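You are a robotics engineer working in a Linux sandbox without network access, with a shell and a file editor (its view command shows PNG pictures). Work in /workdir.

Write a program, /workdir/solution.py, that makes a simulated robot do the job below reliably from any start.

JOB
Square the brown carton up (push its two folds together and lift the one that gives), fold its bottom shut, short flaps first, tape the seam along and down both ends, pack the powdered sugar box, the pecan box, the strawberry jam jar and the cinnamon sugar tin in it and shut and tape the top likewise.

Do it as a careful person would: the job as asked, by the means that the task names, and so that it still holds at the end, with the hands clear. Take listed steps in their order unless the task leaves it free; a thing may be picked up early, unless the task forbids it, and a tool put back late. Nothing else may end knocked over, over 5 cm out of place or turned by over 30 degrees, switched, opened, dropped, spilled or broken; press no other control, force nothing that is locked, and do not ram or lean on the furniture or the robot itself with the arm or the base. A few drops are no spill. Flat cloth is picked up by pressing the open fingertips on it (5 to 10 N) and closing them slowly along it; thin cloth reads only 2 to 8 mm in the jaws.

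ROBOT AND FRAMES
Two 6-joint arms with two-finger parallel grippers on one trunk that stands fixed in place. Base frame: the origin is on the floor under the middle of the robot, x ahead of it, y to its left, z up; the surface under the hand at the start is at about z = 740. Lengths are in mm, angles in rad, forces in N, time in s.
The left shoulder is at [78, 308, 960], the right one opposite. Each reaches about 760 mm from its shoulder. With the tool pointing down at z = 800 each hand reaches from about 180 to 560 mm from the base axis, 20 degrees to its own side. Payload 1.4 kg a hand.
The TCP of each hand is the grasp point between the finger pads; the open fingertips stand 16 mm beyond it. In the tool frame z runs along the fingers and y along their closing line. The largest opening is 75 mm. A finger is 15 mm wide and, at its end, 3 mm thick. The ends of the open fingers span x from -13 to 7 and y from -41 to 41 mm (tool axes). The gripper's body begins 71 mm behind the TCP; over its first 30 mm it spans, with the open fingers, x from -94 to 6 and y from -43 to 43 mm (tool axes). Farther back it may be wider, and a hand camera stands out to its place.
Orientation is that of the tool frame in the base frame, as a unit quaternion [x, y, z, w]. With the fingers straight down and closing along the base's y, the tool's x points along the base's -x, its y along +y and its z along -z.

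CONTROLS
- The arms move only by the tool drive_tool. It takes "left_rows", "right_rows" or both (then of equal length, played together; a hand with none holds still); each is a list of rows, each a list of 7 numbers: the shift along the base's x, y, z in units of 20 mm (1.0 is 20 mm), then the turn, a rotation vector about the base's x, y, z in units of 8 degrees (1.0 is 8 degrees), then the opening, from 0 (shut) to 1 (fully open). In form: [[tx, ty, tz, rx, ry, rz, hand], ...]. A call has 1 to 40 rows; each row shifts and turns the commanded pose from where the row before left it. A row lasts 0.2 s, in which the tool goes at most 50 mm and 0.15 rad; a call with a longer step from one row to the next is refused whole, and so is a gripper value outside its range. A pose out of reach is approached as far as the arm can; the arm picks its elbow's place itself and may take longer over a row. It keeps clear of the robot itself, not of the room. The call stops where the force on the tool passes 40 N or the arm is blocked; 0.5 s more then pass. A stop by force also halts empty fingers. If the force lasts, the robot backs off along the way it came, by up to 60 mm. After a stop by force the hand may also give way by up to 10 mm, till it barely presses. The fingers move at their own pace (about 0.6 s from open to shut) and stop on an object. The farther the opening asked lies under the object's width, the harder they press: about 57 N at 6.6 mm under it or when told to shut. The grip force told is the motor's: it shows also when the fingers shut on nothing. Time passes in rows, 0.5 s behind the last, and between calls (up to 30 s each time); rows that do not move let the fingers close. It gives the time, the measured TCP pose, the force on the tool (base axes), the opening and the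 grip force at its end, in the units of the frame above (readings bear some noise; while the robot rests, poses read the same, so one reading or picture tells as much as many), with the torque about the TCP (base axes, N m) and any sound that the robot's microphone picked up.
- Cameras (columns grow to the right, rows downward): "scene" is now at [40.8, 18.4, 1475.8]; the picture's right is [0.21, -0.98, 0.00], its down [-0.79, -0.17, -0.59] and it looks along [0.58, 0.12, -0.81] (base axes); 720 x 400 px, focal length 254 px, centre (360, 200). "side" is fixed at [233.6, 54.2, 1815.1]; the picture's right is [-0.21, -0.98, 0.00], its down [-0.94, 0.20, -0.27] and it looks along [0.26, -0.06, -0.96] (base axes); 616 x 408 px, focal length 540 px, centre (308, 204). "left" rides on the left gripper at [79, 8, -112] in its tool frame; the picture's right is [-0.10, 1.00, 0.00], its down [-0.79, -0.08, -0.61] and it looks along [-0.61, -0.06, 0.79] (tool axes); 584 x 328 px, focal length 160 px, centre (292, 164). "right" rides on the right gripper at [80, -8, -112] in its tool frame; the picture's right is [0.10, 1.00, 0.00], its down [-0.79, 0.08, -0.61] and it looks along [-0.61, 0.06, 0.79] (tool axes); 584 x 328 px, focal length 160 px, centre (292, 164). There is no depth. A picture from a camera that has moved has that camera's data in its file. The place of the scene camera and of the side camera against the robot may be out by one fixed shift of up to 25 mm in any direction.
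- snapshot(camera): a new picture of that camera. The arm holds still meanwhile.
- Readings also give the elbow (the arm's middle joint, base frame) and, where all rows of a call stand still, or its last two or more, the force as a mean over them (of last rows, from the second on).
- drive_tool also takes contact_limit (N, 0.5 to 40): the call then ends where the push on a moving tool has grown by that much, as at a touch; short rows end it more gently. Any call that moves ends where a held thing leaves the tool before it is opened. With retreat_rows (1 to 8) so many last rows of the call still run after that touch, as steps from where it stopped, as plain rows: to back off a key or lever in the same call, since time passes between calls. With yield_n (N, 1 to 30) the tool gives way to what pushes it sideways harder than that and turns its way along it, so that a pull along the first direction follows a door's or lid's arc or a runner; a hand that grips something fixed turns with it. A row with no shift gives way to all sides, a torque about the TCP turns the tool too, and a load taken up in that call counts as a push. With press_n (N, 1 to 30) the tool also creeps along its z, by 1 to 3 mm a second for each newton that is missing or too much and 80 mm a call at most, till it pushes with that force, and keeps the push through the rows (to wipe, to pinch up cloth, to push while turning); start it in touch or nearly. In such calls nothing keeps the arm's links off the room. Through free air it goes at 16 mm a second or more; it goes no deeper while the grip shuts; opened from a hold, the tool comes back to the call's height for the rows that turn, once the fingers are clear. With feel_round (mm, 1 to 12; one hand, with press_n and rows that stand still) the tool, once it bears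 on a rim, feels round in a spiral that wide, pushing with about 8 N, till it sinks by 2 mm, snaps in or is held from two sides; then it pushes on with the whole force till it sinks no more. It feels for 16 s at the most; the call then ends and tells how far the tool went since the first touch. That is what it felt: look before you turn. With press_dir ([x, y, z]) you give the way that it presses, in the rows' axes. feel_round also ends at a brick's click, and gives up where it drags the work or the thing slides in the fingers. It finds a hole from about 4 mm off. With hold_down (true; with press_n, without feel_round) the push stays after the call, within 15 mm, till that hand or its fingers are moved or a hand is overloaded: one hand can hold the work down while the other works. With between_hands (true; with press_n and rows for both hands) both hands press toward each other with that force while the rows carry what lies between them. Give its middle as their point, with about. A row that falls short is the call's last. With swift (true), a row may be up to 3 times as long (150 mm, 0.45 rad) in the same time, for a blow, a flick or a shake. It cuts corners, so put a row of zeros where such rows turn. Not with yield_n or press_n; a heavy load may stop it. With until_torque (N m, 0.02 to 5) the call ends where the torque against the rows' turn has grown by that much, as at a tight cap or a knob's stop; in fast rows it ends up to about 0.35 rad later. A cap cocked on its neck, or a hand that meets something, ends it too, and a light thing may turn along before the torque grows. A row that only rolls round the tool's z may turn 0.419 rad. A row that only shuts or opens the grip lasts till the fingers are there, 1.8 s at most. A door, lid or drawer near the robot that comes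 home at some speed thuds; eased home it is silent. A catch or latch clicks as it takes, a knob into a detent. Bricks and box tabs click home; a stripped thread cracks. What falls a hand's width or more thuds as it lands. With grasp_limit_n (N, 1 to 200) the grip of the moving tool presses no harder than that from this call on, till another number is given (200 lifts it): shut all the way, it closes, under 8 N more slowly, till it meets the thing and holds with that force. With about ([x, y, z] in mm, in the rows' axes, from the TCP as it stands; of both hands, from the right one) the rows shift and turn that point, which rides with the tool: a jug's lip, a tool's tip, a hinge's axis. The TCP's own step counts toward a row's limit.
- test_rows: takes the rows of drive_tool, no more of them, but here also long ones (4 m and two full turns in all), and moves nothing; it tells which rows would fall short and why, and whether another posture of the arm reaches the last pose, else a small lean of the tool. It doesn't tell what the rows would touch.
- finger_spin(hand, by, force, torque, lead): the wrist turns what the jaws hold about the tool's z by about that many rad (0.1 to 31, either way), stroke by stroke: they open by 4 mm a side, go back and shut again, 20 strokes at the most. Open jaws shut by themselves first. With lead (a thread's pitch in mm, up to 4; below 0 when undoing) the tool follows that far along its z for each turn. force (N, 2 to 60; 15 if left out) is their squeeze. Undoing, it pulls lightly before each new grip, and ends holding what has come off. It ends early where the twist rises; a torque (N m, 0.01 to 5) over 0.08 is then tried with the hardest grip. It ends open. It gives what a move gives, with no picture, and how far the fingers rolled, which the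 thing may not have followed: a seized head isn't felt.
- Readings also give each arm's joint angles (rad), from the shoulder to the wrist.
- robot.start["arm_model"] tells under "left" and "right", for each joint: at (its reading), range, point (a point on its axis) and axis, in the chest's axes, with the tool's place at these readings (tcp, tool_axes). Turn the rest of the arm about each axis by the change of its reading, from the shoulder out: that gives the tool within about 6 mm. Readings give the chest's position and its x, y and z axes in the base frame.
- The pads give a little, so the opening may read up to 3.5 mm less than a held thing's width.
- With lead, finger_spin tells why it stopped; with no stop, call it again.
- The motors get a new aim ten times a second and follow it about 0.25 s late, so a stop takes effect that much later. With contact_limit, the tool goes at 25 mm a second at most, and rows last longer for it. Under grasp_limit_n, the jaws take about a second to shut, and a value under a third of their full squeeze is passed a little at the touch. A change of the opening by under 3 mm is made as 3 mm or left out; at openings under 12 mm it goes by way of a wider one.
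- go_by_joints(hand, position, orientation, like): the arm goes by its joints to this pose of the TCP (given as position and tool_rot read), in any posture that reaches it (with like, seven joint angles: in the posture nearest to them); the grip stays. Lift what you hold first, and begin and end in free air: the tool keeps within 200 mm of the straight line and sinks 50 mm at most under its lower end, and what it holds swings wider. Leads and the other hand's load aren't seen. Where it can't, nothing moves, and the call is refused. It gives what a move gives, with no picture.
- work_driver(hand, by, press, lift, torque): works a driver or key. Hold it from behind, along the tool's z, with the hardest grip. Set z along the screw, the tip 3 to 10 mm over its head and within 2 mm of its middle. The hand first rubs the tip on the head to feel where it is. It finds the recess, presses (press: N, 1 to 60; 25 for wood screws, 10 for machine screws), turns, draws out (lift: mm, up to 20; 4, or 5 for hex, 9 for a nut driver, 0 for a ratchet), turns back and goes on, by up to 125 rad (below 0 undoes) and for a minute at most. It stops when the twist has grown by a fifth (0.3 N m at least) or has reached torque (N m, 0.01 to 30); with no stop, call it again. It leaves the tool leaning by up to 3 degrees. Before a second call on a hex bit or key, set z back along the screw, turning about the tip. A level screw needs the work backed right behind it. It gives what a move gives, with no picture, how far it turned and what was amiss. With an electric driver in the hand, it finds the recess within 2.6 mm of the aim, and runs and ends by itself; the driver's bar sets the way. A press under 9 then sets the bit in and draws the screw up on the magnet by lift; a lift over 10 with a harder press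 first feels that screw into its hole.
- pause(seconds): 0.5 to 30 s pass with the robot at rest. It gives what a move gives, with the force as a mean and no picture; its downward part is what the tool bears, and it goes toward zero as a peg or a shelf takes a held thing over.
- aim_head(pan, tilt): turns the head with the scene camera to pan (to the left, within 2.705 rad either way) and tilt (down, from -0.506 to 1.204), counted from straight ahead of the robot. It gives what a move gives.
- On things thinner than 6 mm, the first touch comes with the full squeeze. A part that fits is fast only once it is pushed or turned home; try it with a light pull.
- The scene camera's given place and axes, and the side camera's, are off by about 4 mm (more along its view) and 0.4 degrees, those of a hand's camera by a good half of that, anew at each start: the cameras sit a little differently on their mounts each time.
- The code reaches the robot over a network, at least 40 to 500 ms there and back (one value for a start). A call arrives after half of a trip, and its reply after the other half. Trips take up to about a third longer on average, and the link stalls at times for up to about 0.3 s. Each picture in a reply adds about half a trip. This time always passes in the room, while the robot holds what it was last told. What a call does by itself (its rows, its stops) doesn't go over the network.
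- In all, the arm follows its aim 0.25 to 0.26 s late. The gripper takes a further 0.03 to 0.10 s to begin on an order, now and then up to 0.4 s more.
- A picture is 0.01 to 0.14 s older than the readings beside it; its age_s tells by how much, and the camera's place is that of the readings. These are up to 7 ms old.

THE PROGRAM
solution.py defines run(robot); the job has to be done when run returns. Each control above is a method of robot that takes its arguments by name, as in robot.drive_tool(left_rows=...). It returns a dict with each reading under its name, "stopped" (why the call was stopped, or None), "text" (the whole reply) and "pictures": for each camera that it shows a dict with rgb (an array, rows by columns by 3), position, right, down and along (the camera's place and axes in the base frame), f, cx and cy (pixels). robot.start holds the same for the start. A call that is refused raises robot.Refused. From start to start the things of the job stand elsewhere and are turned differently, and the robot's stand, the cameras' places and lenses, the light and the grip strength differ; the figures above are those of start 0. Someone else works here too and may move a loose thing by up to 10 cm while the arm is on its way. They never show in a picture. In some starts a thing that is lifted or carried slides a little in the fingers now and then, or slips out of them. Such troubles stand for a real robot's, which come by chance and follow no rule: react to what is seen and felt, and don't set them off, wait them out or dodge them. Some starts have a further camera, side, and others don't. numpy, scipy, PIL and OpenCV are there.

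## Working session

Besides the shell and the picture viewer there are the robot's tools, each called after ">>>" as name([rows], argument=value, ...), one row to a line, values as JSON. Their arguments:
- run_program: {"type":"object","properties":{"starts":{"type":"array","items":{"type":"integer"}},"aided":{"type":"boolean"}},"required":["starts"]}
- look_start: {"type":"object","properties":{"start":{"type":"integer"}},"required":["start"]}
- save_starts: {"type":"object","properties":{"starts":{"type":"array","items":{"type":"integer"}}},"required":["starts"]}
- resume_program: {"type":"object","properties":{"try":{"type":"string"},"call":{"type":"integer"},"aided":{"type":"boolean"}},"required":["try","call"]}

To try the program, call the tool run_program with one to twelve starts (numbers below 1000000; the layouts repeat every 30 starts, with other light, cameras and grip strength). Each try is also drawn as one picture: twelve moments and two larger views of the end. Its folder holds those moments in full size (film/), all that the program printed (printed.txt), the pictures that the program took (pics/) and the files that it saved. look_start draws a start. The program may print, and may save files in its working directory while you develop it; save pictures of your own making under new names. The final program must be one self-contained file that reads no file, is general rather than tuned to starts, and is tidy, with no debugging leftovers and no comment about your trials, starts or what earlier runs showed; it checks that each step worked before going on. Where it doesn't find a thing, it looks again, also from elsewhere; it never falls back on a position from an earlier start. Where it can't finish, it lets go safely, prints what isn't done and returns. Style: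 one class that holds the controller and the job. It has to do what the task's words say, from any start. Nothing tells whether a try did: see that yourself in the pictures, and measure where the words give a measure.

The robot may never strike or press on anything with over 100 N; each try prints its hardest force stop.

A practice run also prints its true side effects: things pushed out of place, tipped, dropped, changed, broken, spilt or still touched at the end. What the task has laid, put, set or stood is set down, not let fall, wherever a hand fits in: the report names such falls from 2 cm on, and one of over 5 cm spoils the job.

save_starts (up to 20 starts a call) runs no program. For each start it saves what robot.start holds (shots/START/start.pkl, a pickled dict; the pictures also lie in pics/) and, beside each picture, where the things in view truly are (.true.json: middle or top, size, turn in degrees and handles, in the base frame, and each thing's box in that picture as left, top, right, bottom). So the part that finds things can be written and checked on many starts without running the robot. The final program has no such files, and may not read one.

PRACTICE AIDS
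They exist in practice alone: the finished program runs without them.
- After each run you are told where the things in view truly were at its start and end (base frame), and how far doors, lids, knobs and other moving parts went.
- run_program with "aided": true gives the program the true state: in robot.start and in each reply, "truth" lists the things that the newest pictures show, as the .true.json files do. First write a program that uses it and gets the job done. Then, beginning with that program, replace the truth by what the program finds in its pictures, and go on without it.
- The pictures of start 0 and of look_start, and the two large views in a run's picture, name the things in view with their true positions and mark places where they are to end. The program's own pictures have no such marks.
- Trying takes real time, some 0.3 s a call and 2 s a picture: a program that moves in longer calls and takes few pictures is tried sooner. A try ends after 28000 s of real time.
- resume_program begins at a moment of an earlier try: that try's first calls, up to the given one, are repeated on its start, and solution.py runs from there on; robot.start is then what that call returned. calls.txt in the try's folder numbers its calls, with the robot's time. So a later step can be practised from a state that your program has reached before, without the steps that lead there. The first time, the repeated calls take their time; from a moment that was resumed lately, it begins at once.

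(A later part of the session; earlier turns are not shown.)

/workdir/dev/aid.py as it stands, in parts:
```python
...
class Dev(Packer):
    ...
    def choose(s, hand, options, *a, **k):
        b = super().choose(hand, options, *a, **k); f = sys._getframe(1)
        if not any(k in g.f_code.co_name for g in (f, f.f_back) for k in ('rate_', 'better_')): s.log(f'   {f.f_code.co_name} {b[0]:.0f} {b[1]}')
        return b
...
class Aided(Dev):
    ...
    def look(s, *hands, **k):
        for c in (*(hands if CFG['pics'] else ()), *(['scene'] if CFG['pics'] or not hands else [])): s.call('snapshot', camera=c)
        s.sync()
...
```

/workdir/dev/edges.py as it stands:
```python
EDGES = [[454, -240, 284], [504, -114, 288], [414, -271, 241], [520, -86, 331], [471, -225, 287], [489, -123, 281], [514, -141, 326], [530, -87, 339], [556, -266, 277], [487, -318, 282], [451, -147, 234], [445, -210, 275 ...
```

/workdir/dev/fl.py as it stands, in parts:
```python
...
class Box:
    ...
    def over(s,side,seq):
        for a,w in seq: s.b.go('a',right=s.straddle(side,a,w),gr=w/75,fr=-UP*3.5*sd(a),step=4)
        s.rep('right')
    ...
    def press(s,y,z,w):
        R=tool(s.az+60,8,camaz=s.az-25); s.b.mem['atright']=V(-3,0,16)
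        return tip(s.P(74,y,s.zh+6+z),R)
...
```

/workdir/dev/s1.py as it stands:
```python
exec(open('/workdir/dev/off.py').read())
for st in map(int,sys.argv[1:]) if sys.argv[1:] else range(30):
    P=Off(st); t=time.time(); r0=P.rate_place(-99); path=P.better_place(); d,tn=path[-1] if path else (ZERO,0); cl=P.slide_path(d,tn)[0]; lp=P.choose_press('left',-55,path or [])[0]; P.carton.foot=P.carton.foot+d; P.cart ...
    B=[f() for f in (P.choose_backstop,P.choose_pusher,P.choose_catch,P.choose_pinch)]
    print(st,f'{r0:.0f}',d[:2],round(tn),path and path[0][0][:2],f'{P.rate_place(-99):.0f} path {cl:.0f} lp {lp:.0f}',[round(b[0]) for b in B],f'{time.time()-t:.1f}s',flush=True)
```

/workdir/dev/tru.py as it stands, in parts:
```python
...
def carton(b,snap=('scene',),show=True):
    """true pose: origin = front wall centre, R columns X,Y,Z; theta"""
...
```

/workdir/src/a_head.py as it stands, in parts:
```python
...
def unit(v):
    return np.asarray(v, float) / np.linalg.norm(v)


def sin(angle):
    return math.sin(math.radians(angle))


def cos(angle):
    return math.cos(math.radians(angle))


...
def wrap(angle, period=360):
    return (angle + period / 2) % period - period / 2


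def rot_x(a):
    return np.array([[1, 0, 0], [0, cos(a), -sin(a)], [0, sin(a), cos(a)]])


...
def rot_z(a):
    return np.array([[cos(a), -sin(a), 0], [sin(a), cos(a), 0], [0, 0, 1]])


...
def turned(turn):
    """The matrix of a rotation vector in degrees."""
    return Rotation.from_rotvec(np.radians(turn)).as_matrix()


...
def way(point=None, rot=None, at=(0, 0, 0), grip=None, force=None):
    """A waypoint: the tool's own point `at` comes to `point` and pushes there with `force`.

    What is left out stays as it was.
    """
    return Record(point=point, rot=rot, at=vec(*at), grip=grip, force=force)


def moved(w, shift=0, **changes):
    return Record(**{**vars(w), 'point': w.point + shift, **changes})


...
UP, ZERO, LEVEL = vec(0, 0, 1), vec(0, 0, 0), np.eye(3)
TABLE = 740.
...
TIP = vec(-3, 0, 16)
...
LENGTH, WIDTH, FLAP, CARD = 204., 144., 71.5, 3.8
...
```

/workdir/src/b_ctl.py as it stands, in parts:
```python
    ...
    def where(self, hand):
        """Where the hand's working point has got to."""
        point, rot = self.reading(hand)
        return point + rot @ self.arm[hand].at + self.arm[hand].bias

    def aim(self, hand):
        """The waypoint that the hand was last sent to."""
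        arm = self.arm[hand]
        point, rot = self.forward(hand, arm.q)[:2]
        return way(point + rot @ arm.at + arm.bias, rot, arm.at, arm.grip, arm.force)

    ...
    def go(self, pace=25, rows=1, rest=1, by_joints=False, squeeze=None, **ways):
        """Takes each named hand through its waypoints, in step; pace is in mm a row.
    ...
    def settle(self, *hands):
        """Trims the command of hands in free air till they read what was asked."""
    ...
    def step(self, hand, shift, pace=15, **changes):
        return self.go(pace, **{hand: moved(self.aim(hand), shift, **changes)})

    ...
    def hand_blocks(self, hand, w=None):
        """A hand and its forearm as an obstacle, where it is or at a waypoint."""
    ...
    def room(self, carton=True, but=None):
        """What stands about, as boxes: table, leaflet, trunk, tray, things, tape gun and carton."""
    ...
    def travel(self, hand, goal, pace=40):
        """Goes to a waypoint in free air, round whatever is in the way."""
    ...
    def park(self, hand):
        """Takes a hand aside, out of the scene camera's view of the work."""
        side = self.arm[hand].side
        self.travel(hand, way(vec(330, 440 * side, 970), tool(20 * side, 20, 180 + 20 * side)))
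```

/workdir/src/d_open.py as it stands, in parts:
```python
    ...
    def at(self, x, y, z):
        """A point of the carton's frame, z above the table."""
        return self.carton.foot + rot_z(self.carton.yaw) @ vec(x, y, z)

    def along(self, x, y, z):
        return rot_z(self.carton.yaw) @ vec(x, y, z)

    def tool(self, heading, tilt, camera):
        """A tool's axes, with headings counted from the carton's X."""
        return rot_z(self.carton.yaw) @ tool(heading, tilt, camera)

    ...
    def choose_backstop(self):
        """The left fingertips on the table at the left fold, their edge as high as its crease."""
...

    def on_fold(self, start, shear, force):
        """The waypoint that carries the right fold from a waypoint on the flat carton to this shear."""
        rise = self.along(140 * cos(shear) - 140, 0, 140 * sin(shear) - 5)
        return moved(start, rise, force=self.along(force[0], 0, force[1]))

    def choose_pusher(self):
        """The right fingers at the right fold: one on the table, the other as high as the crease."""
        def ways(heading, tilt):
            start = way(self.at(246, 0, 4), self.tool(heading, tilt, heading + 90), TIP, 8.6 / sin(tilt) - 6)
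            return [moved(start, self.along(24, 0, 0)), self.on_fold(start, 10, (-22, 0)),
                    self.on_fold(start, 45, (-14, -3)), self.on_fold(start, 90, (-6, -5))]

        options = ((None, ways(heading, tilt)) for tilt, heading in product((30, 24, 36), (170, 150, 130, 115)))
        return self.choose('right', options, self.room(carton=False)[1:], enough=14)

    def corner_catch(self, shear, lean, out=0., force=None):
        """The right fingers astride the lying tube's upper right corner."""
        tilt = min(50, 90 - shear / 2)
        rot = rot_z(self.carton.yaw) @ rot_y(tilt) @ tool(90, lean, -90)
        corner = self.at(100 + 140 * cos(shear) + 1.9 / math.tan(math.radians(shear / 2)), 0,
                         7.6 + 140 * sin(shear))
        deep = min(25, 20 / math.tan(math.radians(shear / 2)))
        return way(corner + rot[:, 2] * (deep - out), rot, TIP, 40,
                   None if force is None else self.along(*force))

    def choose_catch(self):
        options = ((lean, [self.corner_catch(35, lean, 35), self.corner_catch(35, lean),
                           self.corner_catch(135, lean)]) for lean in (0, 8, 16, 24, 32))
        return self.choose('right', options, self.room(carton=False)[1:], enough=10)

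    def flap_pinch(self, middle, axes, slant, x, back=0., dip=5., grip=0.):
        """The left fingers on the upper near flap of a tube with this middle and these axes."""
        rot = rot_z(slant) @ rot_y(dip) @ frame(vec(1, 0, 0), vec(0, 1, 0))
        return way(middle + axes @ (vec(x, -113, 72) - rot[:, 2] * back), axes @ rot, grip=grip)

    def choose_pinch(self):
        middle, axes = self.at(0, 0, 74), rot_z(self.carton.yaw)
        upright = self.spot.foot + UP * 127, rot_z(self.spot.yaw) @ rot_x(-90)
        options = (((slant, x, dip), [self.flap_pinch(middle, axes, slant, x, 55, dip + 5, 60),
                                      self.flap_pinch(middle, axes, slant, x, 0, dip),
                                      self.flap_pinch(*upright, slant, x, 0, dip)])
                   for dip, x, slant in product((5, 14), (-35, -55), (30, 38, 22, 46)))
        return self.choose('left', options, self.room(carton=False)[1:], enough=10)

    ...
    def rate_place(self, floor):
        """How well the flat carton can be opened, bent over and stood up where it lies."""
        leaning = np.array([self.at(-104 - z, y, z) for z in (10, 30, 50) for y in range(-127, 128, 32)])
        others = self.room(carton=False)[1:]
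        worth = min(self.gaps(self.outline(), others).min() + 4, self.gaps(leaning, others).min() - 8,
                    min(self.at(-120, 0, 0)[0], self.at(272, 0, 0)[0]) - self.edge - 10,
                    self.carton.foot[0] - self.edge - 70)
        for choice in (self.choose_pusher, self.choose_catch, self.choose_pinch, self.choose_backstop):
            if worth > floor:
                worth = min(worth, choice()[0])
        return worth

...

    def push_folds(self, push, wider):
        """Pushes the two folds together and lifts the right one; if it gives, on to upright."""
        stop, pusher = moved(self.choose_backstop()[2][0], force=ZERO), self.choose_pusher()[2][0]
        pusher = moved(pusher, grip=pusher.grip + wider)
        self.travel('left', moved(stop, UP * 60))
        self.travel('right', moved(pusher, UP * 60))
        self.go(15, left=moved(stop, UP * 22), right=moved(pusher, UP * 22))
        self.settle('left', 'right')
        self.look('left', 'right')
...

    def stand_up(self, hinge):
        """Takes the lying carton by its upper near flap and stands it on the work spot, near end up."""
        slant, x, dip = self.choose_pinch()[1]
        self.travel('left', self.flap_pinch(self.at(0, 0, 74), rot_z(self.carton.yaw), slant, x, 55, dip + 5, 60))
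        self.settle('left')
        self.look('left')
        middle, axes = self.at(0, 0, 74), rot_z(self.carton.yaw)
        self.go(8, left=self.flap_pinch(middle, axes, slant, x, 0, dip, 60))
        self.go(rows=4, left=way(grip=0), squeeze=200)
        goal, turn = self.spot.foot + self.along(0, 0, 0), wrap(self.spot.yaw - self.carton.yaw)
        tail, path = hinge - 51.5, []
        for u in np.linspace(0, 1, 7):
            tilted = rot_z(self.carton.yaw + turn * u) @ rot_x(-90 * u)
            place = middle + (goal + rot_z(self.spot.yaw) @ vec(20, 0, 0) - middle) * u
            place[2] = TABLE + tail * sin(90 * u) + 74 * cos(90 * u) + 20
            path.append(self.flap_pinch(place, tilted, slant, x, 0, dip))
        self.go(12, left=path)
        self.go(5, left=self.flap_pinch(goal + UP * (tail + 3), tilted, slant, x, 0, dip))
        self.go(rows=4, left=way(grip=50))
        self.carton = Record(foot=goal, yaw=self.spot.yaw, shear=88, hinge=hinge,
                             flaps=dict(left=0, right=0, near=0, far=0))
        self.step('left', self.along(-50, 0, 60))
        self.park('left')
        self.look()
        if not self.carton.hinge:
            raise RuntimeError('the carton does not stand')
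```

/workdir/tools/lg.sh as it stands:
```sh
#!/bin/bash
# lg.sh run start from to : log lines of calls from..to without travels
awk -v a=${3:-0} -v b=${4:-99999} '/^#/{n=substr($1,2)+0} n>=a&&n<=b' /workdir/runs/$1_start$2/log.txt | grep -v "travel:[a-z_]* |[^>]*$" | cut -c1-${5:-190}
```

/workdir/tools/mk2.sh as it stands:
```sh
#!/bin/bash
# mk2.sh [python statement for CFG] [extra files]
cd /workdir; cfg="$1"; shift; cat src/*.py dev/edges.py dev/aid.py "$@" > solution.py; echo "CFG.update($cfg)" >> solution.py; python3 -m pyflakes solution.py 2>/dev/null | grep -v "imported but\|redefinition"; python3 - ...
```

```bash
cd /workdir
python3 - <<'E'
s=open('src/d_open.py').read()
a=s.index("    def push_folds"); b=s.index("    def stand_up")
s=s[:a]+'''    def skim(self, **moves):
        """Feels for the table with these hands (waypoint, shift), then skims over it by the shifts."""
        self.go(6, **{hand: [moved(w, -3 * UP, force=ZERO), way(force=-2.5 * UP)] for hand, (w, _) in moves.items()})
        level = {hand: moved(w, UP * (self.where(hand) - w.point)[2], force=ZERO) for hand, (w, _) in moves.items()}
        self.go(5, **{hand: [moved(w, UP * 2), moved(w, UP * 2 + moves[hand][1]),
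                             moved(w, moves[hand][1], force=-4 * UP)] for hand, w in level.items()})

    def push_folds(self, push, wider):
        """Pushes the two folds together and lifts the right one; if it gives, on to upright."""
        stop, pusher = moved(self.choose_backstop()[2][0], force=ZERO), self.choose_pusher()[2][0]
        pusher = moved(pusher, grip=pusher.grip + wider)
        self.travel('left', moved(stop, UP * 60))
        self.travel('right', moved(pusher, UP * 60))
        self.go(15, left=moved(stop, UP * 22), right=moved(pusher, UP * 22))
        self.settle('left', 'right')
        self.look('left', 'right')
        self.skim(left=(stop, self.along(20, 0, 0)), right=(pusher, self.along(-26, 0, 0)))

        def hold(push):
            return way(force=self.along(.7 * push, 0, -5))

        def advance():
            return (start.point - self.where('right')) @ self.along(1, 0, 0)

        self.go(rest=2, left=hold(10), right=way(force=self.along(-10, 0, -1)))
        start = moved(pusher, self.where('right') - pusher.point)
        self.go(4, right=self.on_fold(start, 10, (-10, 0)))
        if self.go(rest=2, left=hold(push), right=way(force=self.along(-push, 0, 0))) and advance() < 30:
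            self.go(5, left=[hold(15), hold(12), hold(9)],
                    right=[self.on_fold(start, shear, force) for shear, force in
                           ((17, (-15, 0)), (25, (-12, -1)), (45, (-8.5, -2)))])
            if advance() > 30:
                self.go(8, left=[hold(7), hold(6), hold(5), hold(3), hold(0)],
                        right=[self.on_fold(start, shear, force) for shear, force in
                               ((60, (-7, -3)), (75, (-6, -4)), (90, (-4, -4)), (70, (-2, -2)), (50, (0, 0)))])
                return self.let_go(left=self.along(-20, 0, 50), right=self.along(50, 0, 40))
            self.go(8, left=hold(7), right=self.on_fold(start, 3, (-7, 0)))
        self.let_go(left=self.along(-20, 0, 50), right=self.along(35, 0, 50))

    def let_go(self, **shifts):
        """Ends all pushing where these hands are, and draws them off by the given shifts."""
        here = {hand: moved(self.aim(hand), self.where(hand) - self.aim(hand).point, force=ZERO)
                for hand in shifts}
        self.go(12, **{hand: [w, moved(w, shifts[hand] / 5), moved(w, shifts[hand])] for hand, w in here.items()})

    def bend_over(self):
        """Bends the partly open tube far past square by its corner, so that it springs back to square."""
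        lean, stop = self.choose_catch()[1], moved(self.choose_backstop()[2][0], force=ZERO)
        shear = self.carton.shear
        self.travel('left', moved(stop, UP * 22))
        self.travel('right', self.corner_catch(shear, lean, 45))
        self.settle('left', 'right')
        self.look('left', 'right')
        self.skim(left=(stop, self.along(18, 0, 0)))
        self.carton.foot = self.at((self.where('left') - self.at(-104, 0, 0)) @ self.along(1, 0, 0), 0, 0)
        rising = [self.corner_catch(a, lean, force=(-3.5, 0, np.interp(a, (65, 90), (0, -6))))
                  for a in np.linspace(shear, 90, 6)[1:]]
        self.go(8, right=[self.corner_catch(shear, lean), *rising, way(force=self.along(-3.5, 0, -10))])
        if (self.where('right') - self.corner_catch(82, lean).point) @ self.along(1, 0, 0) > 0:
            self.go(8, right=self.corner_catch(50, lean, force=ZERO))
            return self.let_go(left=self.along(-20, 0, 50), right=self.along(40, 0, 40))
        self.go(15, left=[way(force=ZERO), moved(stop, self.along(-10, 0, 70)),
                          moved(stop, self.along(-130, 0, 150))])
        self.go(8, right=[self.corner_catch(a, lean, force=(-2, 0, -10)) for a in (105, 120, 135, 140)])
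        self.go(8, right=[*(self.corner_catch(a, lean, force=(0, 0, -3)) for a in (130, 115, 102)),
                          self.corner_catch(95, lean, 12, ZERO), self.corner_catch(95, lean, 55)])

    def square_up(self):
        pushes = [(19, 0), (26, 0), (26, -4), (26, 4)]
        for _ in range(6):
            if self.carton.shear > 80:
                return
            if self.rate_place(-1e9) < -8:
                break
            if self.carton.shear > 15:
                self.bend_over()
            elif pushes:
                self.push_folds(*pushes.pop(0))
            self.park('right')
            self.look(shear=(88, 2, 35))
        raise RuntimeError('the flat carton does not open')

'''+s[b:]
open('src/d_open.py','w').write(s)
E
tools/mk2.sh "stop=5,pics=True"; grep -n "stopped in" runs/075_start3/log.txt | head -2 | cut -c150-
```

```text
9]   >>stopped in row 8 (right hand): the held thing left the tool; the commanded pose is now the measured one
   >>stopped in row 11 (right hand): the held thing left the tool; the commanded pose is now the measured one
```

>>> run_program(starts=[3,10], aided=true)

```text
start 3: the program ran to its end; ended at 181 s after 99 calls; force stops 0; side effects: none; picture: runs/076_start3/film.png
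truly, at the start (base frame, mm): brown carton middle [520.0, -86.0, 742.0], turned -83.0 degrees; powdered sugar box middle [468.0, 283.0, 762.0], turned -99.0 degrees; brown carton inside top [471.0, -92.0, 813.0], turned -83.0 degrees; pecan box middle [453.0, 188.0, 760.0], turned -99.0 degrees; strawberry jam jar middle [565.0, 268.0, 766.0], turned -99.0 degrees; cinnamon sugar tin middle [550.0, 173.0, 764.0], turned -99.0 degrees; brown carton left bottom flap middle [430.0, -67.0, 748.0], turned to 0.0 degrees (shut 90.0, open 0.0); brown carton front bottom flap middle [429.0, -97.0, 742.0], turned to 0.0 degrees (shut 90.0, open 0.0); brown carton back bottom flap middle [446.0, -236.0, 751.0], turned to 0.0 degrees (shut 90.0, open 0.0); brown carton left wall middle [516.0, -56.0, 748.0], turned to 2.0 degrees (shut 90.0, open 0.0); brown carton back wall middle [537.0, -225.0, 751.0], turned to 178.0 degrees (shut 90.0, open 0.0); brown carton left top flap middle [603.0, -46.0, 748.0], turned to 0.0 degrees (shut 90.0, open 0.0); brown carton front top flap middle [611.0, -75.0, 742.0], turned to 0.0 degrees (shut 90.0, open 0.0); yellow napkin middle [536.0, 549.0, 764.0], its own corners [[503.0, 579.0, 741.0], [524.0, 431.0, 745.0], [565.0, 575.0, 799.0], [544.0, 673.0, 729.0]], 22% lying open; brown carton back top flap middle [628.0, -214.0, 751.0], turned to 0.0 degrees (shut 90.0, open 0.0); toppings tray middle [508.0, 228.0, 746.0], turned -99.0 degrees
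truly, at the end (base frame, mm): brown carton middle [532.0, -109.0, 742.0], turned -71.0 degrees; powdered sugar box middle [468.0, 283.0, 762.0], turned -99.0 degrees; brown carton inside top [485.0, -125.0, 813.0], turned -71.0 degrees; pecan box middle [453.0, 188.0, 760.0], turned -99.0 degrees; strawberry jam jar middle [565.0, 268.0, 766.0], turned -99.0 degrees; cinnamon sugar tin middle [550.0, 173.0, 764.0], turned -99.0 degrees; brown carton left wall middle [518.0, -66.0, 787.0], turned to 36.3 degrees (shut 90.0, open 0.0); brown carton left bottom flap middle [435.0, -94.0, 787.0], turned to 0.0 degrees (shut 90.0, open 0.0); brown carton left top flap middle [601.0, -39.0, 787.0], turned to 0.0 degrees (shut 90.0, open 0.0); brown carton front bottom flap middle [446.0, -138.0, 742.0], turned to 0.2 degrees (shut 90.0, open 0.0); brown carton front top flap middle [619.0, -80.0, 742.0], turned to 1.0 degrees (shut 90.0, open 0.0); toppings tray middle [508.0, 228.0, 746.0], turned -99.0 degrees; brown carton back wall middle [568.0, -216.0, 828.0], turned to 143.7 degrees (shut 90.0, open 0.0); brown carton back bottom flap middle [482.0, -245.0, 828.0], turned to 0.0 degrees (shut 90.0, open 0.0); brown carton back top flap middle [655.0, -187.0, 828.0], turned to 0.0 degrees (shut 90.0, open 0.0); brown carton right wall middle [582.0, -258.0, 784.0], turned to 36.3 degrees (shut 90.0, open 0.0)
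truly, parts that move: brown carton left bottom flap turns from 90 (shut) to 0 (open) degrees: 0 at the start, 0 to 0 on the way, 0 at the end; brown carton front bottom flap turns from 90 (shut) to 0 (open) degrees: 0 at the start, 0 to 0.2 on the way, 0.2 at the end; brown carton back bottom flap turns from 90 (shut) to 0 (open) degrees: 0 at the start, 0 to 0 on the way, 0 at the end; brown carton left wall turns from 90 (shut) to 0 (open) degrees: 2 at the start, 2 to 56.8 on the way, 36.3 at the end; brown carton back wall turns from 90 (shut) to 0 (open) degrees: 178 at the start, 123.2 to 178 on the way, 143.7 at the end; brown carton left top flap turns from 90 (shut) to 0 (open) degrees: 0 at the start, 0 to 0 on the way, 0 at the end; brown carton front top flap turns from 90 (shut) to 0 (open) degrees: 0 at the start, 0 to 1 on the way, 1 at the end; brown carton back top flap turns from 90 (shut) to 0 (open) degrees: 0 at the start, 0 to 0 on the way, 0 at the end
FAILED the flat carton does not open
0@0 1@8 2@18 end@99 real 87s | c 550,-162,45 yaw -71 th 36

start 10: the program ran to its end; ended at 215 s after 91 calls; force stops 0; side effects: none; picture: runs/076_start10/film.png
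truly, at the start (base frame, mm): brown carton middle [451.0, -147.0, 742.0], turned -108.0 degrees; powdered sugar box middle [366.0, 246.0, 762.0], turned -118.0 degrees; brown carton inside top [404.0, -132.0, 813.0], turned -108.0 degrees; pecan box middle [321.0, 162.0, 760.0], turned -118.0 degrees; strawberry jam jar middle [453.0, 200.0, 766.0], turned -118.0 degrees; cinnamon sugar tin middle [407.0, 115.0, 764.0], turned -118.0 degrees; brown carton back bottom flap middle [321.0, -252.0, 751.0], turned to 0.0 degrees (shut 90.0, open 0.0); brown carton front bottom flap middle [364.0, -119.0, 742.0], turned to 0.0 degrees (shut 90.0, open 0.0); brown carton left bottom flap middle [377.0, -91.0, 748.0], turned to 0.0 degrees (shut 90.0, open 0.0); brown carton back wall middle [408.0, -280.0, 751.0], turned to 178.0 degrees (shut 90.0, open 0.0); toppings tray middle [386.0, 181.0, 746.0], turned -118.0 degrees; brown carton left wall middle [460.0, -119.0, 748.0], turned to 2.0 degrees (shut 90.0, open 0.0); brown carton back top flap middle [494.0, -309.0, 751.0], turned to 0.0 degrees (shut 90.0, open 0.0); brown carton front top flap middle [538.0, -176.0, 742.0], turned to 0.0 degrees (shut 90.0, open 0.0); brown carton left top flap middle [544.0, -146.0, 748.0], turned to 0.0 degrees (shut 90.0, open 0.0); carton leaflet middle [708.0, -105.0, 873.0], turned -98.0 degrees
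truly, at the end (base frame, mm): brown carton middle [323.0, -206.0, 866.0], turned -61.0 degrees; powdered sugar box middle [366.0, 246.0, 762.0], turned -118.0 degrees; brown carton inside top [386.0, -171.0, 916.0], turned -61.0 degrees; pecan box middle [321.0, 162.0, 760.0], turned -118.0 degrees; strawberry jam jar middle [453.0, 200.0, 766.0], turned -118.0 degrees; cinnamon sugar tin middle [407.0, 115.0, 764.0], turned -118.0 degrees; brown carton front bottom flap middle [322.0, -206.0, 958.0], turned to -1.4 degrees (shut 90.0, open 0.0); brown carton left bottom flap middle [355.0, -117.0, 914.0], turned to 96.7 degrees (shut 90.0, open 0.0); brown carton back bottom flap middle [453.0, -142.0, 958.0], turned to -1.4 degrees (shut 90.0, open 0.0); brown carton left wall middle [339.0, -85.0, 866.0], turned to 87.2 degrees (shut 90.0, open 0.0); brown carton right bottom flap middle [432.0, -254.0, 952.0], turned to 17.8 degrees (shut 90.0, open 0.0); brown carton back wall middle [453.0, -143.0, 866.0], turned to 92.8 degrees (shut 90.0, open 0.0); brown carton right wall middle [437.0, -264.0, 866.0], turned to 87.2 degrees (shut 90.0, open 0.0); yellow napkin middle [436.0, 549.0, 764.0], its own corners [[403.0, 579.0, 741.0], [424.0, 431.0, 745.0], [465.0, 575.0, 799.0], [444.0, 673.0, 729.0]], 22% lying open; brown carton left top flap middle [339.0, -85.0, 779.0], turned to 0.0 degrees (shut 90.0, open 0.0); brown carton front top flap middle [324.0, -205.0, 775.0], turned to 0.4 degrees (shut 90.0, open 0.0)
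truly, parts that move: brown carton back bottom flap turns from 90 (shut) to 0 (open) degrees: 0 at the start, -5.6 to 0 on the way, -1.4 at the end; brown carton front bottom flap turns from 90 (shut) to 0 (open) degrees: 0 at the start, -4.5 to 0.8 on the way, -1.4 at the end; brown carton left bottom flap turns from 90 (shut) to 0 (open) degrees: 0 at the start, 0 to 158.5 on the way, 96.7 at the end; brown carton back wall turns from 90 (shut) to 0 (open) degrees: 178 at the start, 45 to 178 on the way, 92.8 at the end; brown carton left wall turns from 90 (shut) to 0 (open) degrees: 2 at the start, 2 to 135 on the way, 87.2 at the end; brown carton back top flap turns from 90 (shut) to 0 (open) degrees: 0 at the start, 0 to 2.4 on the way, 1.3 at the end; brown carton front top flap turns from 90 (shut) to 0 (open) degrees: 0 at the start, -1.3 to 1.4 on the way, 0.4 at the end; brown carton left top flap turns from 90 (shut) to 0 (open) degrees: 0 at the start, 0 to 0 on the way, 0 at the end
0@0 1@8 2@18 3@53 4@66 end@91 real 94s | c 388,-175,126 yaw -61 th 87 lB=97 rB=18
```

```bash
cd /workdir; tools/lg.sh 076 3 18 200 170
```

```text
#21 push_folds:6 l(-118,-3,23) e[3 -3 1] F[-1 0 1] w0 r(270,1,26) e[0 1 0] F[0 0 0] w11 | c 533,-209,6 yaw -85 th 2 
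#26 skim:2 l(-120,-1,5) e[0 -1 8] F[1 1 -4] w0 r(271,0,7) e[1 0 6] F[0 0 -2] w11 | c 533,-209,6 yaw -85 th 2 
#27 skim:4 l(-103,0,6) e[-3 0 0] F[1 0 -4] w0 r(251,-1,7) e[7 -1 0] F[-1 1 -5] w11 | c 533,-207,6 yaw -85 th 2 
#28 push_folds:17 l(-100,-1,8) e[0 -1 3] F[7 0 -5] w0 r(243,-2,8) e[-1 -2 1] F[-10  1 -3] w11 | c 533,-205,6 yaw -85 th 2 
#29 push_folds:19 r(241,-2,31) e[1 0 3] F[-10  1 -1] w11 | c 532,-205,17 yaw -85 th 2 up [6, 0, 100] 
#30 push_folds:20 l(-99,-2,11) e[1 -2 6] F[13 0 -5] w0 r(235,-4,31) e[-5 -2 3] F[-19  1 -1] w10 | c 532,-203,17 yaw -85 th 11 
#31 push_folds:21 l(-103,-1,7) e[-3 -1 2] F[7 0 -5] w0 r(193,-0,110) e[-9 2 8] F[-7 0 -4] w11 | c 530,-179,58 yaw -84 th 50 
#32 push_folds:25 l(-105,1,5) e[-5 1 0] F[1 0 -5] w0 r(197,1,111) e[4 3 1] F[0 0 1] w11 | c 530,-179,58 yaw -84 th 50 
#33 let_go:4 l(-124,-0,57) e[1 -1 2] F[-1 0 0] w0 r(248,1,151) e[1 0 0] F[0 0 0] w11 | c 531,-187,49 yaw -84 th 40 
   choose_catch 19 24
   choose_backstop 17 None
#44 skim:2 l(-120,1,5) e[0 1 8] F[1 0 -3] w0 | c 532,-187,49 yaw -84 th 40 
#45 skim:4 l(-105,-1,5) e[-3 -1 0] F[0 0 -3] w0 | c 532,-187,49 yaw -84 th 40 
#46 bend_over:12 r(129,20,135) e[40 12 0] F[-12  3 -15] w44 | c 541,-158,74 yaw -79 th 57 up [8, -2, 100] 
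#47 bend_over:14 l(-105,-0,7) e[-4 0 2] F[1 0 -4] w0 r(169,5,98) e[-8 -6 -2] F[3 -2 5] w40 | c 535,-177,50 yaw -82 th 41   >>stopped in row 11 (right hand): the held thin
#48 bend_over:14 l(-105,-1,5) e[-4 -1 -1] F[1 0 -4] w0 r(177,9,100) e[0 -1 0] F[0 0 1] w40 | c 539,-177,49 yaw -81 th 41 
#49 let_go:4 l(-126,-2,54) e[0 -1 -1] F[0 0 1] w0 r(217,9,141) e[0 0 1] F[0 0 0] w40 | c 540,-180,49 yaw -81 th 40 
   choose_catch 28 32
   choose_backstop 11 None
#60 skim:2 l(-120,3,5) e[0 3 8] F[1 0 -4] w0 | c 540,-179,48 yaw -81 th 40 
#61 skim:4 l(-106,-0,5) e[-4 0 0] F[1 0 -4] w0 | c 540,-179,48 yaw -81 th 40 
#62 bend_over:12 r(131,23,137) e[41 12 1] F[-11  4 -14] w44 | c 547,-149,76 yaw -76 th 55 up [10, -2, 99] 
#63 bend_over:14 l(-104,0,8) e[-4 1 3] F[2 0 -6] w0 r(174,9,98) e[-3 -4 -4] F[1 -1 2] w40 | c 542,-169,49 yaw -79 th 40   >>stopped in row 12 (right hand): the held thing
#64 bend_over:14 l(-104,-0,5) e[-4 0 0] F[1 0 -5] w0 r(178,12,100) e[0 -1 -1] F[0 0 0] w40 | c 543,-169,50 yaw -79 th 40 
#65 let_go:4 l(-125,-1,53) e[-1 -1 -2] F[0 0 0] w0 r(218,11,140) e[0 -1 0] F[0 0 0] w40 | c 545,-171,48 yaw -78 th 39 
   choose_catch 22 32
   choose_backstop 11 None
#76 skim:2 l(-122,-2,5) e[-1 -2 8] F[2 2 -4] w0 | c 545,-171,48 yaw -78 th 39 
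#77 skim:4 l(-109,3,6) e[-6 3 1] F[2 0 -5] w0 | c 545,-171,48 yaw -78 th 39 
#78 bend_over:12 r(134,26,141) e[44 16 5] F[-12  4 -15] w43 | c 551,-142,78 yaw -72 th 53 up [13, -1, 99] 
#79 bend_over:14 l(-103,4,9) e[-6 4 3] F[3 1 -6] w0 r(178,11,101) e[0 -2 -1] F[0 0 0] w40 | c 543,-163,51 yaw -76 th 41   >>stopped in row 12 (right hand): the held thing
#80 bend_over:14 l(-104,3,6) e[-6 3 1] F[2 0 -5] w0 r(180,12,101) e[2 -1 0] F[-1 0 0] w40 | c 544,-163,51 yaw -75 th 42 
#81 let_go:4 l(-123,2,56) e[1 0 0] F[-1 -1 2] w0 r(221,13,144) e[1 0 3] F[0 0 0] w40 | c 546,-165,48 yaw -75 th 40 
   choose_catch 8 32
   choose_backstop 11 None
#92 skim:2 l(-122,-4,5) e[-2 -4 8] F[4 3 -7] w0 | c 546,-166,49 yaw -75 th 40 
#93 skim:4 l(-108,2,6) e[-6 3 1] F[3 1 -6] w0 | c 546,-166,49 yaw -75 th 40 
#94 bend_over:12 r(134,24,139) e[44 13 3] F[-11  3 -14] w44 | c 551,-135,77 yaw -69 th 54 up [11, -1, 99] 
#95 bend_over:14 l(-104,3,8) e[-6 4 3] F[4 1 -7] w0 r(183,10,102) e[5 -4 0] F[-2 2 -2] w40 | c 547,-160,50 yaw -72 th 38 up [2, 0, 100]   >>stopped in row 13 (right hand)
#96 bend_over:14 l(-104,3,6) e[-6 3 1] F[3 1 -6] w0 r(182,10,101) e[4 -3 0] F[-1 2 -2] w40 | c 547,-159,50 yaw -72 th 38 up [2, 0, 100] 
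#97 let_go:4 l(-124,0,56) e[0 -2 0] F[-2 -1 2] w0 r(215,2,127) e[-5 -6 -13] F[0 -2 1] w40 | c 550,-162,45 yaw -72 th 36 
FAILED the flat carton does not open
```

```bash
cd /workdir; tools/lg.sh 076 10 28 200 170
```

```text
#28 skim:2 l(-123,0,1) e[-2 0 4] F[1 1 -3] w0 r(270,-1,8) e[1 -1 6] F[-1 1 -5] w11 | c 406,-240,6 yaw -107 th 2 
#29 skim:4 l(-105,2,1) e[-5 2 0] F[1 0 -4] w0 r(247,0,7) e[3 0 -1] F[-1 0 -4] w11 | c 406,-240,6 yaw -107 th 2 
#30 push_folds:17 l(-102,2,2) e[-2 2 1] F[7 0 -5] w0 r(235,-4,11) e[-9 -3 3] F[-8 0 0] w10 | c 407,-235,6 yaw -108 th 2 
#31 push_folds:19 r(232,0,35) e[-1 4 4] F[-11 0 -3] w10 | c 409,-234,18 yaw -107 th 2 up [7, 0, 100] 
#32 push_folds:20 l(-103,4,4) e[-3 4 3] F[14 0 -6] w0 r(225,-7,37) e[-8 -3 7] F[-18  0 -2] w10 | c 408,-229,19 yaw -109 th 12 
#33 push_folds:21 l(-107,5,2) e[-7 5 1] F[8 0 -6] w0 r(186,-9,108) e[-8 -5 3] F[-7 1 -2] w11 | c 414,-208,56 yaw -110 th 47 
#34 push_folds:25 l(-109,6,1) e[-9 6 -1] F[2 0 -6] w0 r(185,-5,111) e[0 -1 -2] F[0 0 1] w11 | c 417,-207,57 yaw -110 th 50 
#35 let_go:4 l(-127,3,51) e[2 -3 1] F[-1 0 1] w0 r(233,-6,151) e[-2 -1 0] F[1 0 2] w11 | c 413,-219,45 yaw -109 th 36 
   choose_catch 39 0
   choose_backstop 23 None
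#46 skim:2 l(-122,1,1) e[-2 1 4] F[1 0 -3] w0 | c 413,-219,45 yaw -109 th 36 
#47 skim:4 l(-107,2,1) e[-5 2 0] F[1 0 -3] w0 | c 413,-219,45 yaw -109 th 36 
#48 bend_over:12 r(89,1,133) e[1 1 0] F[-4 0 -10] w40 | c 432,-163,74 yaw -108 th 88 
#49 bend_over:16 l(-248,-2,153) e[0 -2 3] F[0 0 0] w0 | c 432,-162,74 yaw -108 th 88 
#50 bend_over:18 r(-7,-4,96) e[2 -4 5] F[-4  0 -14] w39 | c 451,-105,53 yaw -108 th 135 
#51 bend_over:19 r(113,-1,176) e[-1 -1 2] F[1 0 1] w39 | c 431,-169,73 yaw -108 th 83 
== 3 stand the carton up (call 53)
   choose_pinch 13 (30, -35, 14)
#59 stand_up:7 l(-37,-113,149) e[-2 0 3] F[2 1 -1] w60 | c 431,-169,73 yaw -108 th 83 
#60 stand_up:8 l(-28,-106,174) e[7 7 28] F[-3 -3 -2] w3 | c 434,-172,87 yaw -110 th 84 up [-14, -2, 99] bB=-2
#61 stand_up:16 l(-6,47,254) e[0 -5 -5] F[-2 -2 3] w3 | c 422,-243,144 yaw -67 th 82 up [-1, -100, -8] bB=-3
#62 stand_up:17 l(-15,35,244) e[3 -2 1] F[-2 -2 2] w3 | c 412,-233,133 yaw -67 th 81 up [2, -100, -7] bB=-3
#63 stand_up:18 l(-15,34,242) e[2 -2 -1] F[-2 -2 1] w50 | c 409,-239,126 yaw -65 th 81 
#64 stand_up:21 l(-86,68,304) e[-1 -4 1] F[-1 1 1] w50 | c 409,-239,126 yaw -65 th 81 
== 4 fold the short bottom flaps (call 66)
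#70 fold_short:7 r(118,-30,239) e[0 0 2] F[1 0 -1] w75 | c 409,-239,126 yaw -65 th 81 
#71 fold_short:9 r(89,-32,233) e[1 -2 1] F[-1 0 -4] w74 | c 404,-229,126 yaw -66 th 79 rB=8
#72 fold_short:9 r(61,-24,214) e[4 6 5] F[-1 0 -8] w74 | c 406,-228,126 yaw -66 th 79 bB=-6 rB=38 bT=2
#73 fold_short:9 r(72,-26,191) e[26 4 14] F[-4  1 -11] w74 | c 405,-225,126 yaw -67 th 83 bB=-3 rB=37 bT=2
#74 fold_short:10 r(81,-30,123) e[-1 0 -3] F[0 0 -1] w24 | c 389,-182,126 yaw -62 th 82 rB=18
#75 fold_short:11 r(50,-31,157) e[-1 -1 1] F[0 0 0] w54 | c 388,-180,126 yaw -61 th 82 rB=18
#76 fold_short:12 r(67,-31,276) e[0 -1 3] F[-1 0 1] w54 | c 388,-178,126 yaw -60 th 82 rB=18
#84 fold_short:7 r(-118,-31,239) e[0 -1 2] F[0 0 0] w75 | c 388,-178,126 yaw -60 th 82 rB=18
#85 fold_short:9 r(-95,-33,236) e[-7 -3 4] F[2 0 -5] w74 | c 388,-179,126 yaw -60 th 82 lB=16 rB=18
#86 fold_short:9 r(-66,-34,213) e[-9 -4 4] F[1  1 -10] w74 | c 390,-178,126 yaw -61 th 83 fB=-4 lB=48 rB=18 bT=2
#87 fold_short:9 r(-53,-34,173) e[-7 -4 -4] F[1 0 -3] w75 | c 387,-176,126 yaw -61 th 87 lB=98 rB=18
#88 fold_short:10 r(-76,-31,127) e[6 0 1] F[-1 0 -2] w24 | c 391,-176,127 yaw -61 th 87 lB=158 rB=18
#89 fold_short:11 r(-49,-33,155) e[2 -3 -1] F[0 0 -2] w54 | c 388,-173,129 yaw -62 th 87 up [-3, -100, 0] lB=119 rB=18
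#90 fold_short:12 r(-65,-32,275) e[1 -2 1] F[-1 1 0] w54 | c 388,-175,126 yaw -61 th 87 lB=97 rB=18
```

```bash
cd /workdir
python3 - <<'E'
s=open('src/d_open.py').read()
a=s.index("    def on_fold"); b=s.index("    def flap_pinch")
s=s[:a]+'''    def on_fold(self, start, shear, force):
        """Carries the right fold from a waypoint on it to this shear; the hand rights itself on the way."""
        rise = self.along(cos(shear) - cos(start.shear), 0, sin(shear) - sin(start.shear)) * 140
        righting = np.cross(start.rot[:, 2], self.tool(100, start.lean, 0)[:, 2])
        turn = unit(righting) * math.degrees(math.asin(np.linalg.norm(righting)))
        return moved(start, rise, rot=turned(turn * np.interp(shear, (65, 115), (0, 1))) @ start.rot,
                     force=self.along(force[0], 0, force[1]))

    def choose_pusher(self, wider=0):
        """The right fingers at the right fold: one on the table, the other as high as the crease."""
        shear = self.carton.shear

        def ways(tilt, heading, lean):
            grip = 8.6 / sin(tilt) - 6 + wider
            start = way(self.at(102 + 140 * cos(shear), 0, 3 + 140 * sin(shear)),
                        self.tool(heading, tilt, heading + 90), (4, grip / 2 + 1.5, 16), grip)
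            start = moved(start, shear=shear, lean=lean)
            return [moved(start, self.along(20, 0, 0)), self.on_fold(start, shear + 8, (-22, 0)),
                    self.on_fold(start, 65, (-7, -3)), self.on_fold(start, 100, (-3, -10)),
                    self.on_fold(start, 135, (-2, -10))]

        options = ((option, ways(*option)) for option in product((30, 24, 36), (170, 150, 130, 115), (6, 16, 26)))
        return self.choose('right', options, self.room(carton=False)[1:], enough=12)

'''+s[b:]
s=s.replace("(self.choose_pusher, self.choose_catch, self.choose_pinch, self.choose_backstop)","(self.choose_pinch, self.choose_backstop, self.choose_pusher)")
s=s.replace("self.flap_pinch(*upright, slant, x, 0, dip)])","self.flap_pinch(*upright, slant, x, 0, 0)])")
a=s.index("    def push_folds")
s=s[:a]+'''    def let_go(self, **shifts):
        """Ends all pushing where these hands are, and draws them off by the given shifts."""
        here = {hand: moved(self.aim(hand), self.where(hand) - self.aim(hand).point, force=ZERO)
                for hand in shifts}
        self.go(12, **{hand: [w, moved(w, shifts[hand] / 5), moved(w, shifts[hand])] for hand, w in here.items()})

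    def push_folds(self, push, wider):
        """Pushes the two folds together, lifts the right one as it gives, and bends the tube over."""
        stop, pusher = moved(self.choose_backstop()[2][0], force=ZERO), self.choose_pusher(wider)[2][0]
        self.travel('left', moved(stop, UP * 60))
        self.travel('right', moved(pusher, UP * 60))
        self.go(15, left=moved(stop, UP * 22), right=moved(pusher, UP * 22))
        self.settle('left', 'right')
        self.look('left', 'right')
        if pusher.shear < 12:
            self.skim(left=(stop, self.along(20, 0, 0)), right=(pusher, self.along(-26, 0, 0)))
        else:
            self.skim(left=(stop, self.along(18, 0, 0)))
            self.go(5, right=[moved(pusher, UP * 4), moved(pusher, self.along(-24, 0, 4))])

        def carry(*stages):
            """Takes the fold through (shear, push, press); tells how much it lags behind the last."""
            self.go(6, left=[way(force=self.along(.7 * push, 0, -5)) for _, push, _ in stages],
                    right=[self.on_fold(start, max(shear, start.shear), (-push, -press))
                           for shear, push, press in stages])
            return (self.where('right') - self.aim('right').point) @ self.along(1, 0, 0)

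        start = moved(pusher, self.along(-22, 0, 0))
        carry((0, 10 if pusher.shear < 12 else 5, 1))
        start = moved(start, self.where('right') - start.point)
        if start.shear < 12 and (carry((10, 10, 0), (10, push, 0), (10, push, 0)) < -30
                                 or carry((17, 15, 0), (25, 12, 1), (45, 8.5, 2)) > 10):
            carry((3, 7, 0))
        elif carry((60, 7, 3), (75, 6, 4), (90, 4.5, 6), (92, 3.5, 11)) > 22:
            carry((40, 0, 0))
        else:
            return self.bend_over(start, stop)
        self.let_go(left=self.along(-20, 0, 50), right=self.along(40, 0, 45))

    def bend_over(self, start, stop):
        """Presses the upright tube's corner far past square, so that it springs back to square."""
        start = moved(start, self.along(1, 0, 0) * ((self.where('right') - self.aim('right').point)
                                                    @ self.along(.5, 0, 0)))
        self.go(15, left=[way(force=ZERO), moved(stop, self.along(-10, 0, 70)),
                          moved(stop, self.along(-130, 0, 150))])
        self.go(7, right=[self.on_fold(start, shear, (push, -10))
                          for shear, push in ((105, -3), (120, -2), (130, -1.5), (137, -1.5))])
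        self.go(7, right=[self.on_fold(start, shear, (-1, -3)) for shear in (128, 115, 100)])
        self.let_go(right=self.along(15, 0, 50))

    def square_up(self):
        for push, wider in ((19, 0), (26, 0), (26, -4), (26, 4), (26, 0)):
            self.push_folds(push, wider)
            self.park('right')
            self.look(shear=(88, 2, 35))
            if self.carton.shear > 76:
                return
            if self.rate_place(-1e9) < -8:
                break
        raise RuntimeError('the flat carton does not open')

    def stand_up(self, hinge):
        """Takes the lying carton by its upper near flap and stands it on the work spot, near end up."""
        def lying():
            return self.at(140 * cos(self.carton.shear), 0, 74), rot_z(self.carton.yaw)

        slant, x, dip = self.choose_pinch()[1]
        self.travel('left', self.flap_pinch(*lying(), slant, x, 55, dip + 5, 60))
        self.settle('left')
        self.look('left')
        self.go(8, left=self.flap_pinch(*lying(), slant, x, 0, dip, 60))
        self.go(rows=4, left=way(grip=0), squeeze=200)
        middle, turn, tail, path = lying()[0], wrap(self.spot.yaw - self.carton.yaw), hinge - 51.5, []
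        for u in np.linspace(0, 1, 7):
            tilted = rot_z(self.carton.yaw + turn * u) @ rot_x(-90 * u)
            place = middle + (self.spot.foot - middle) * u
            place[2] = TABLE + tail * sin(90 * u) + 74 * cos(90 * u) + 25
            path.append(self.flap_pinch(place, tilted, slant, x, 0, dip * (1 - u)))
        self.go(12, left=path)
        self.go(5, left=self.flap_pinch(self.spot.foot + UP * (tail + 2), tilted, slant, x, 0, 0))
        self.carton = Record(foot=self.spot.foot, yaw=self.spot.yaw, shear=85, hinge=hinge,
                             flaps=dict(left=0, right=0, near=0, far=0))
        self.look()
        if not self.carton.hinge:
            raise RuntimeError('the carton does not stand')
        for _ in range(3):
            if self.carton.shear < 87:
                self.pull_square()
            elif np.linalg.norm(self.carton.foot - self.spot.foot) > 7 or abs(self.carton.yaw - self.spot.yaw) > 3:
                held, back = self.aim('left'), rot_z(self.spot.yaw - self.carton.yaw)
                goal = moved(held, self.spot.foot + back @ (held.point - self.carton.foot) - held.point,
                             rot=back @ held.rot)
                self.go(5, left=[moved(held, UP * 12), moved(goal, UP * 12), goal])
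            else:
                break
            self.look()
        self.go(rows=4, left=way(grip=50))
        self.step('left', self.along(-50, 0, 60))
        self.park('left')
        self.look()

    def pull_square(self):
        """While the left hand holds the far flap, the right one draws the near right corner past square."""
        top, x = self.carton.hinge + FLAP, 100 - 45 * cos(self.carton.shear)
        stops = [(x - 28, -38, top + 30), (x - 28, -38, top - 22), (132, -42, top - 22), (75, -40, top - 22),
                 (70, -38, top + 30)]
        options = ((None, [way(self.at(*stop), self.tool(heading, tilt, camera), TIP, 0) for stop in stops])
                   for tilt, heading, camera in product((15, 25, 35), (60, 90), (-60, -90, -120)))
        above, *ways = self.choose('right', options, self.hand_blocks('left'), enough=12)[2]
        self.travel('right', above)
        self.go(6, right=ways)
        self.park('right')
'''
open('src/d_open.py','w').write(s)
s=open('dev/s1.py').read().replace("P.choose_catch,","")
open('dev/s1.py','w').write(s)
E
python3 dev/s1.py 0 3 4 10 12 2 6 29; tools/mk2.sh "stop=5,pics=True"
```

```text
0 8 [-50.   0.] 0 [-25.   0.] 13 path 19 lp 16 [18, 13, 14] 0.2s
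3 3 [  0. -50.] 0 [  0. -25.] 15 path 33 lp 20 [15, 25, 15] 0.2s
4 -5 [-25. -75.] -14 [-12. -38.] 14 path 24 lp 12 [14, 14, 16] 1.0s
10 5 [-25. -25.] 0 [-12. -12.] 14 path 18 lp 13 [17, 52, 14] 0.1s
12 -24 [-125.    0.] -12 [-62.   0.] 2 path 12 lp 22 [2, 11, 11] 1.5s
2 -5 [  0. -50.] 0 [  0. -25.] 14 path 19 lp 26 [14, 17, 22] 0.2s
6 -1 [-50.   0.] 0 [-25.   0.] 12 path 15 lp 19 [26, 31, 12] 0.3s
29 18 [0. 0.] 0 None 18 path 19 lp 22 [20, 28, 23] 0.1s
```

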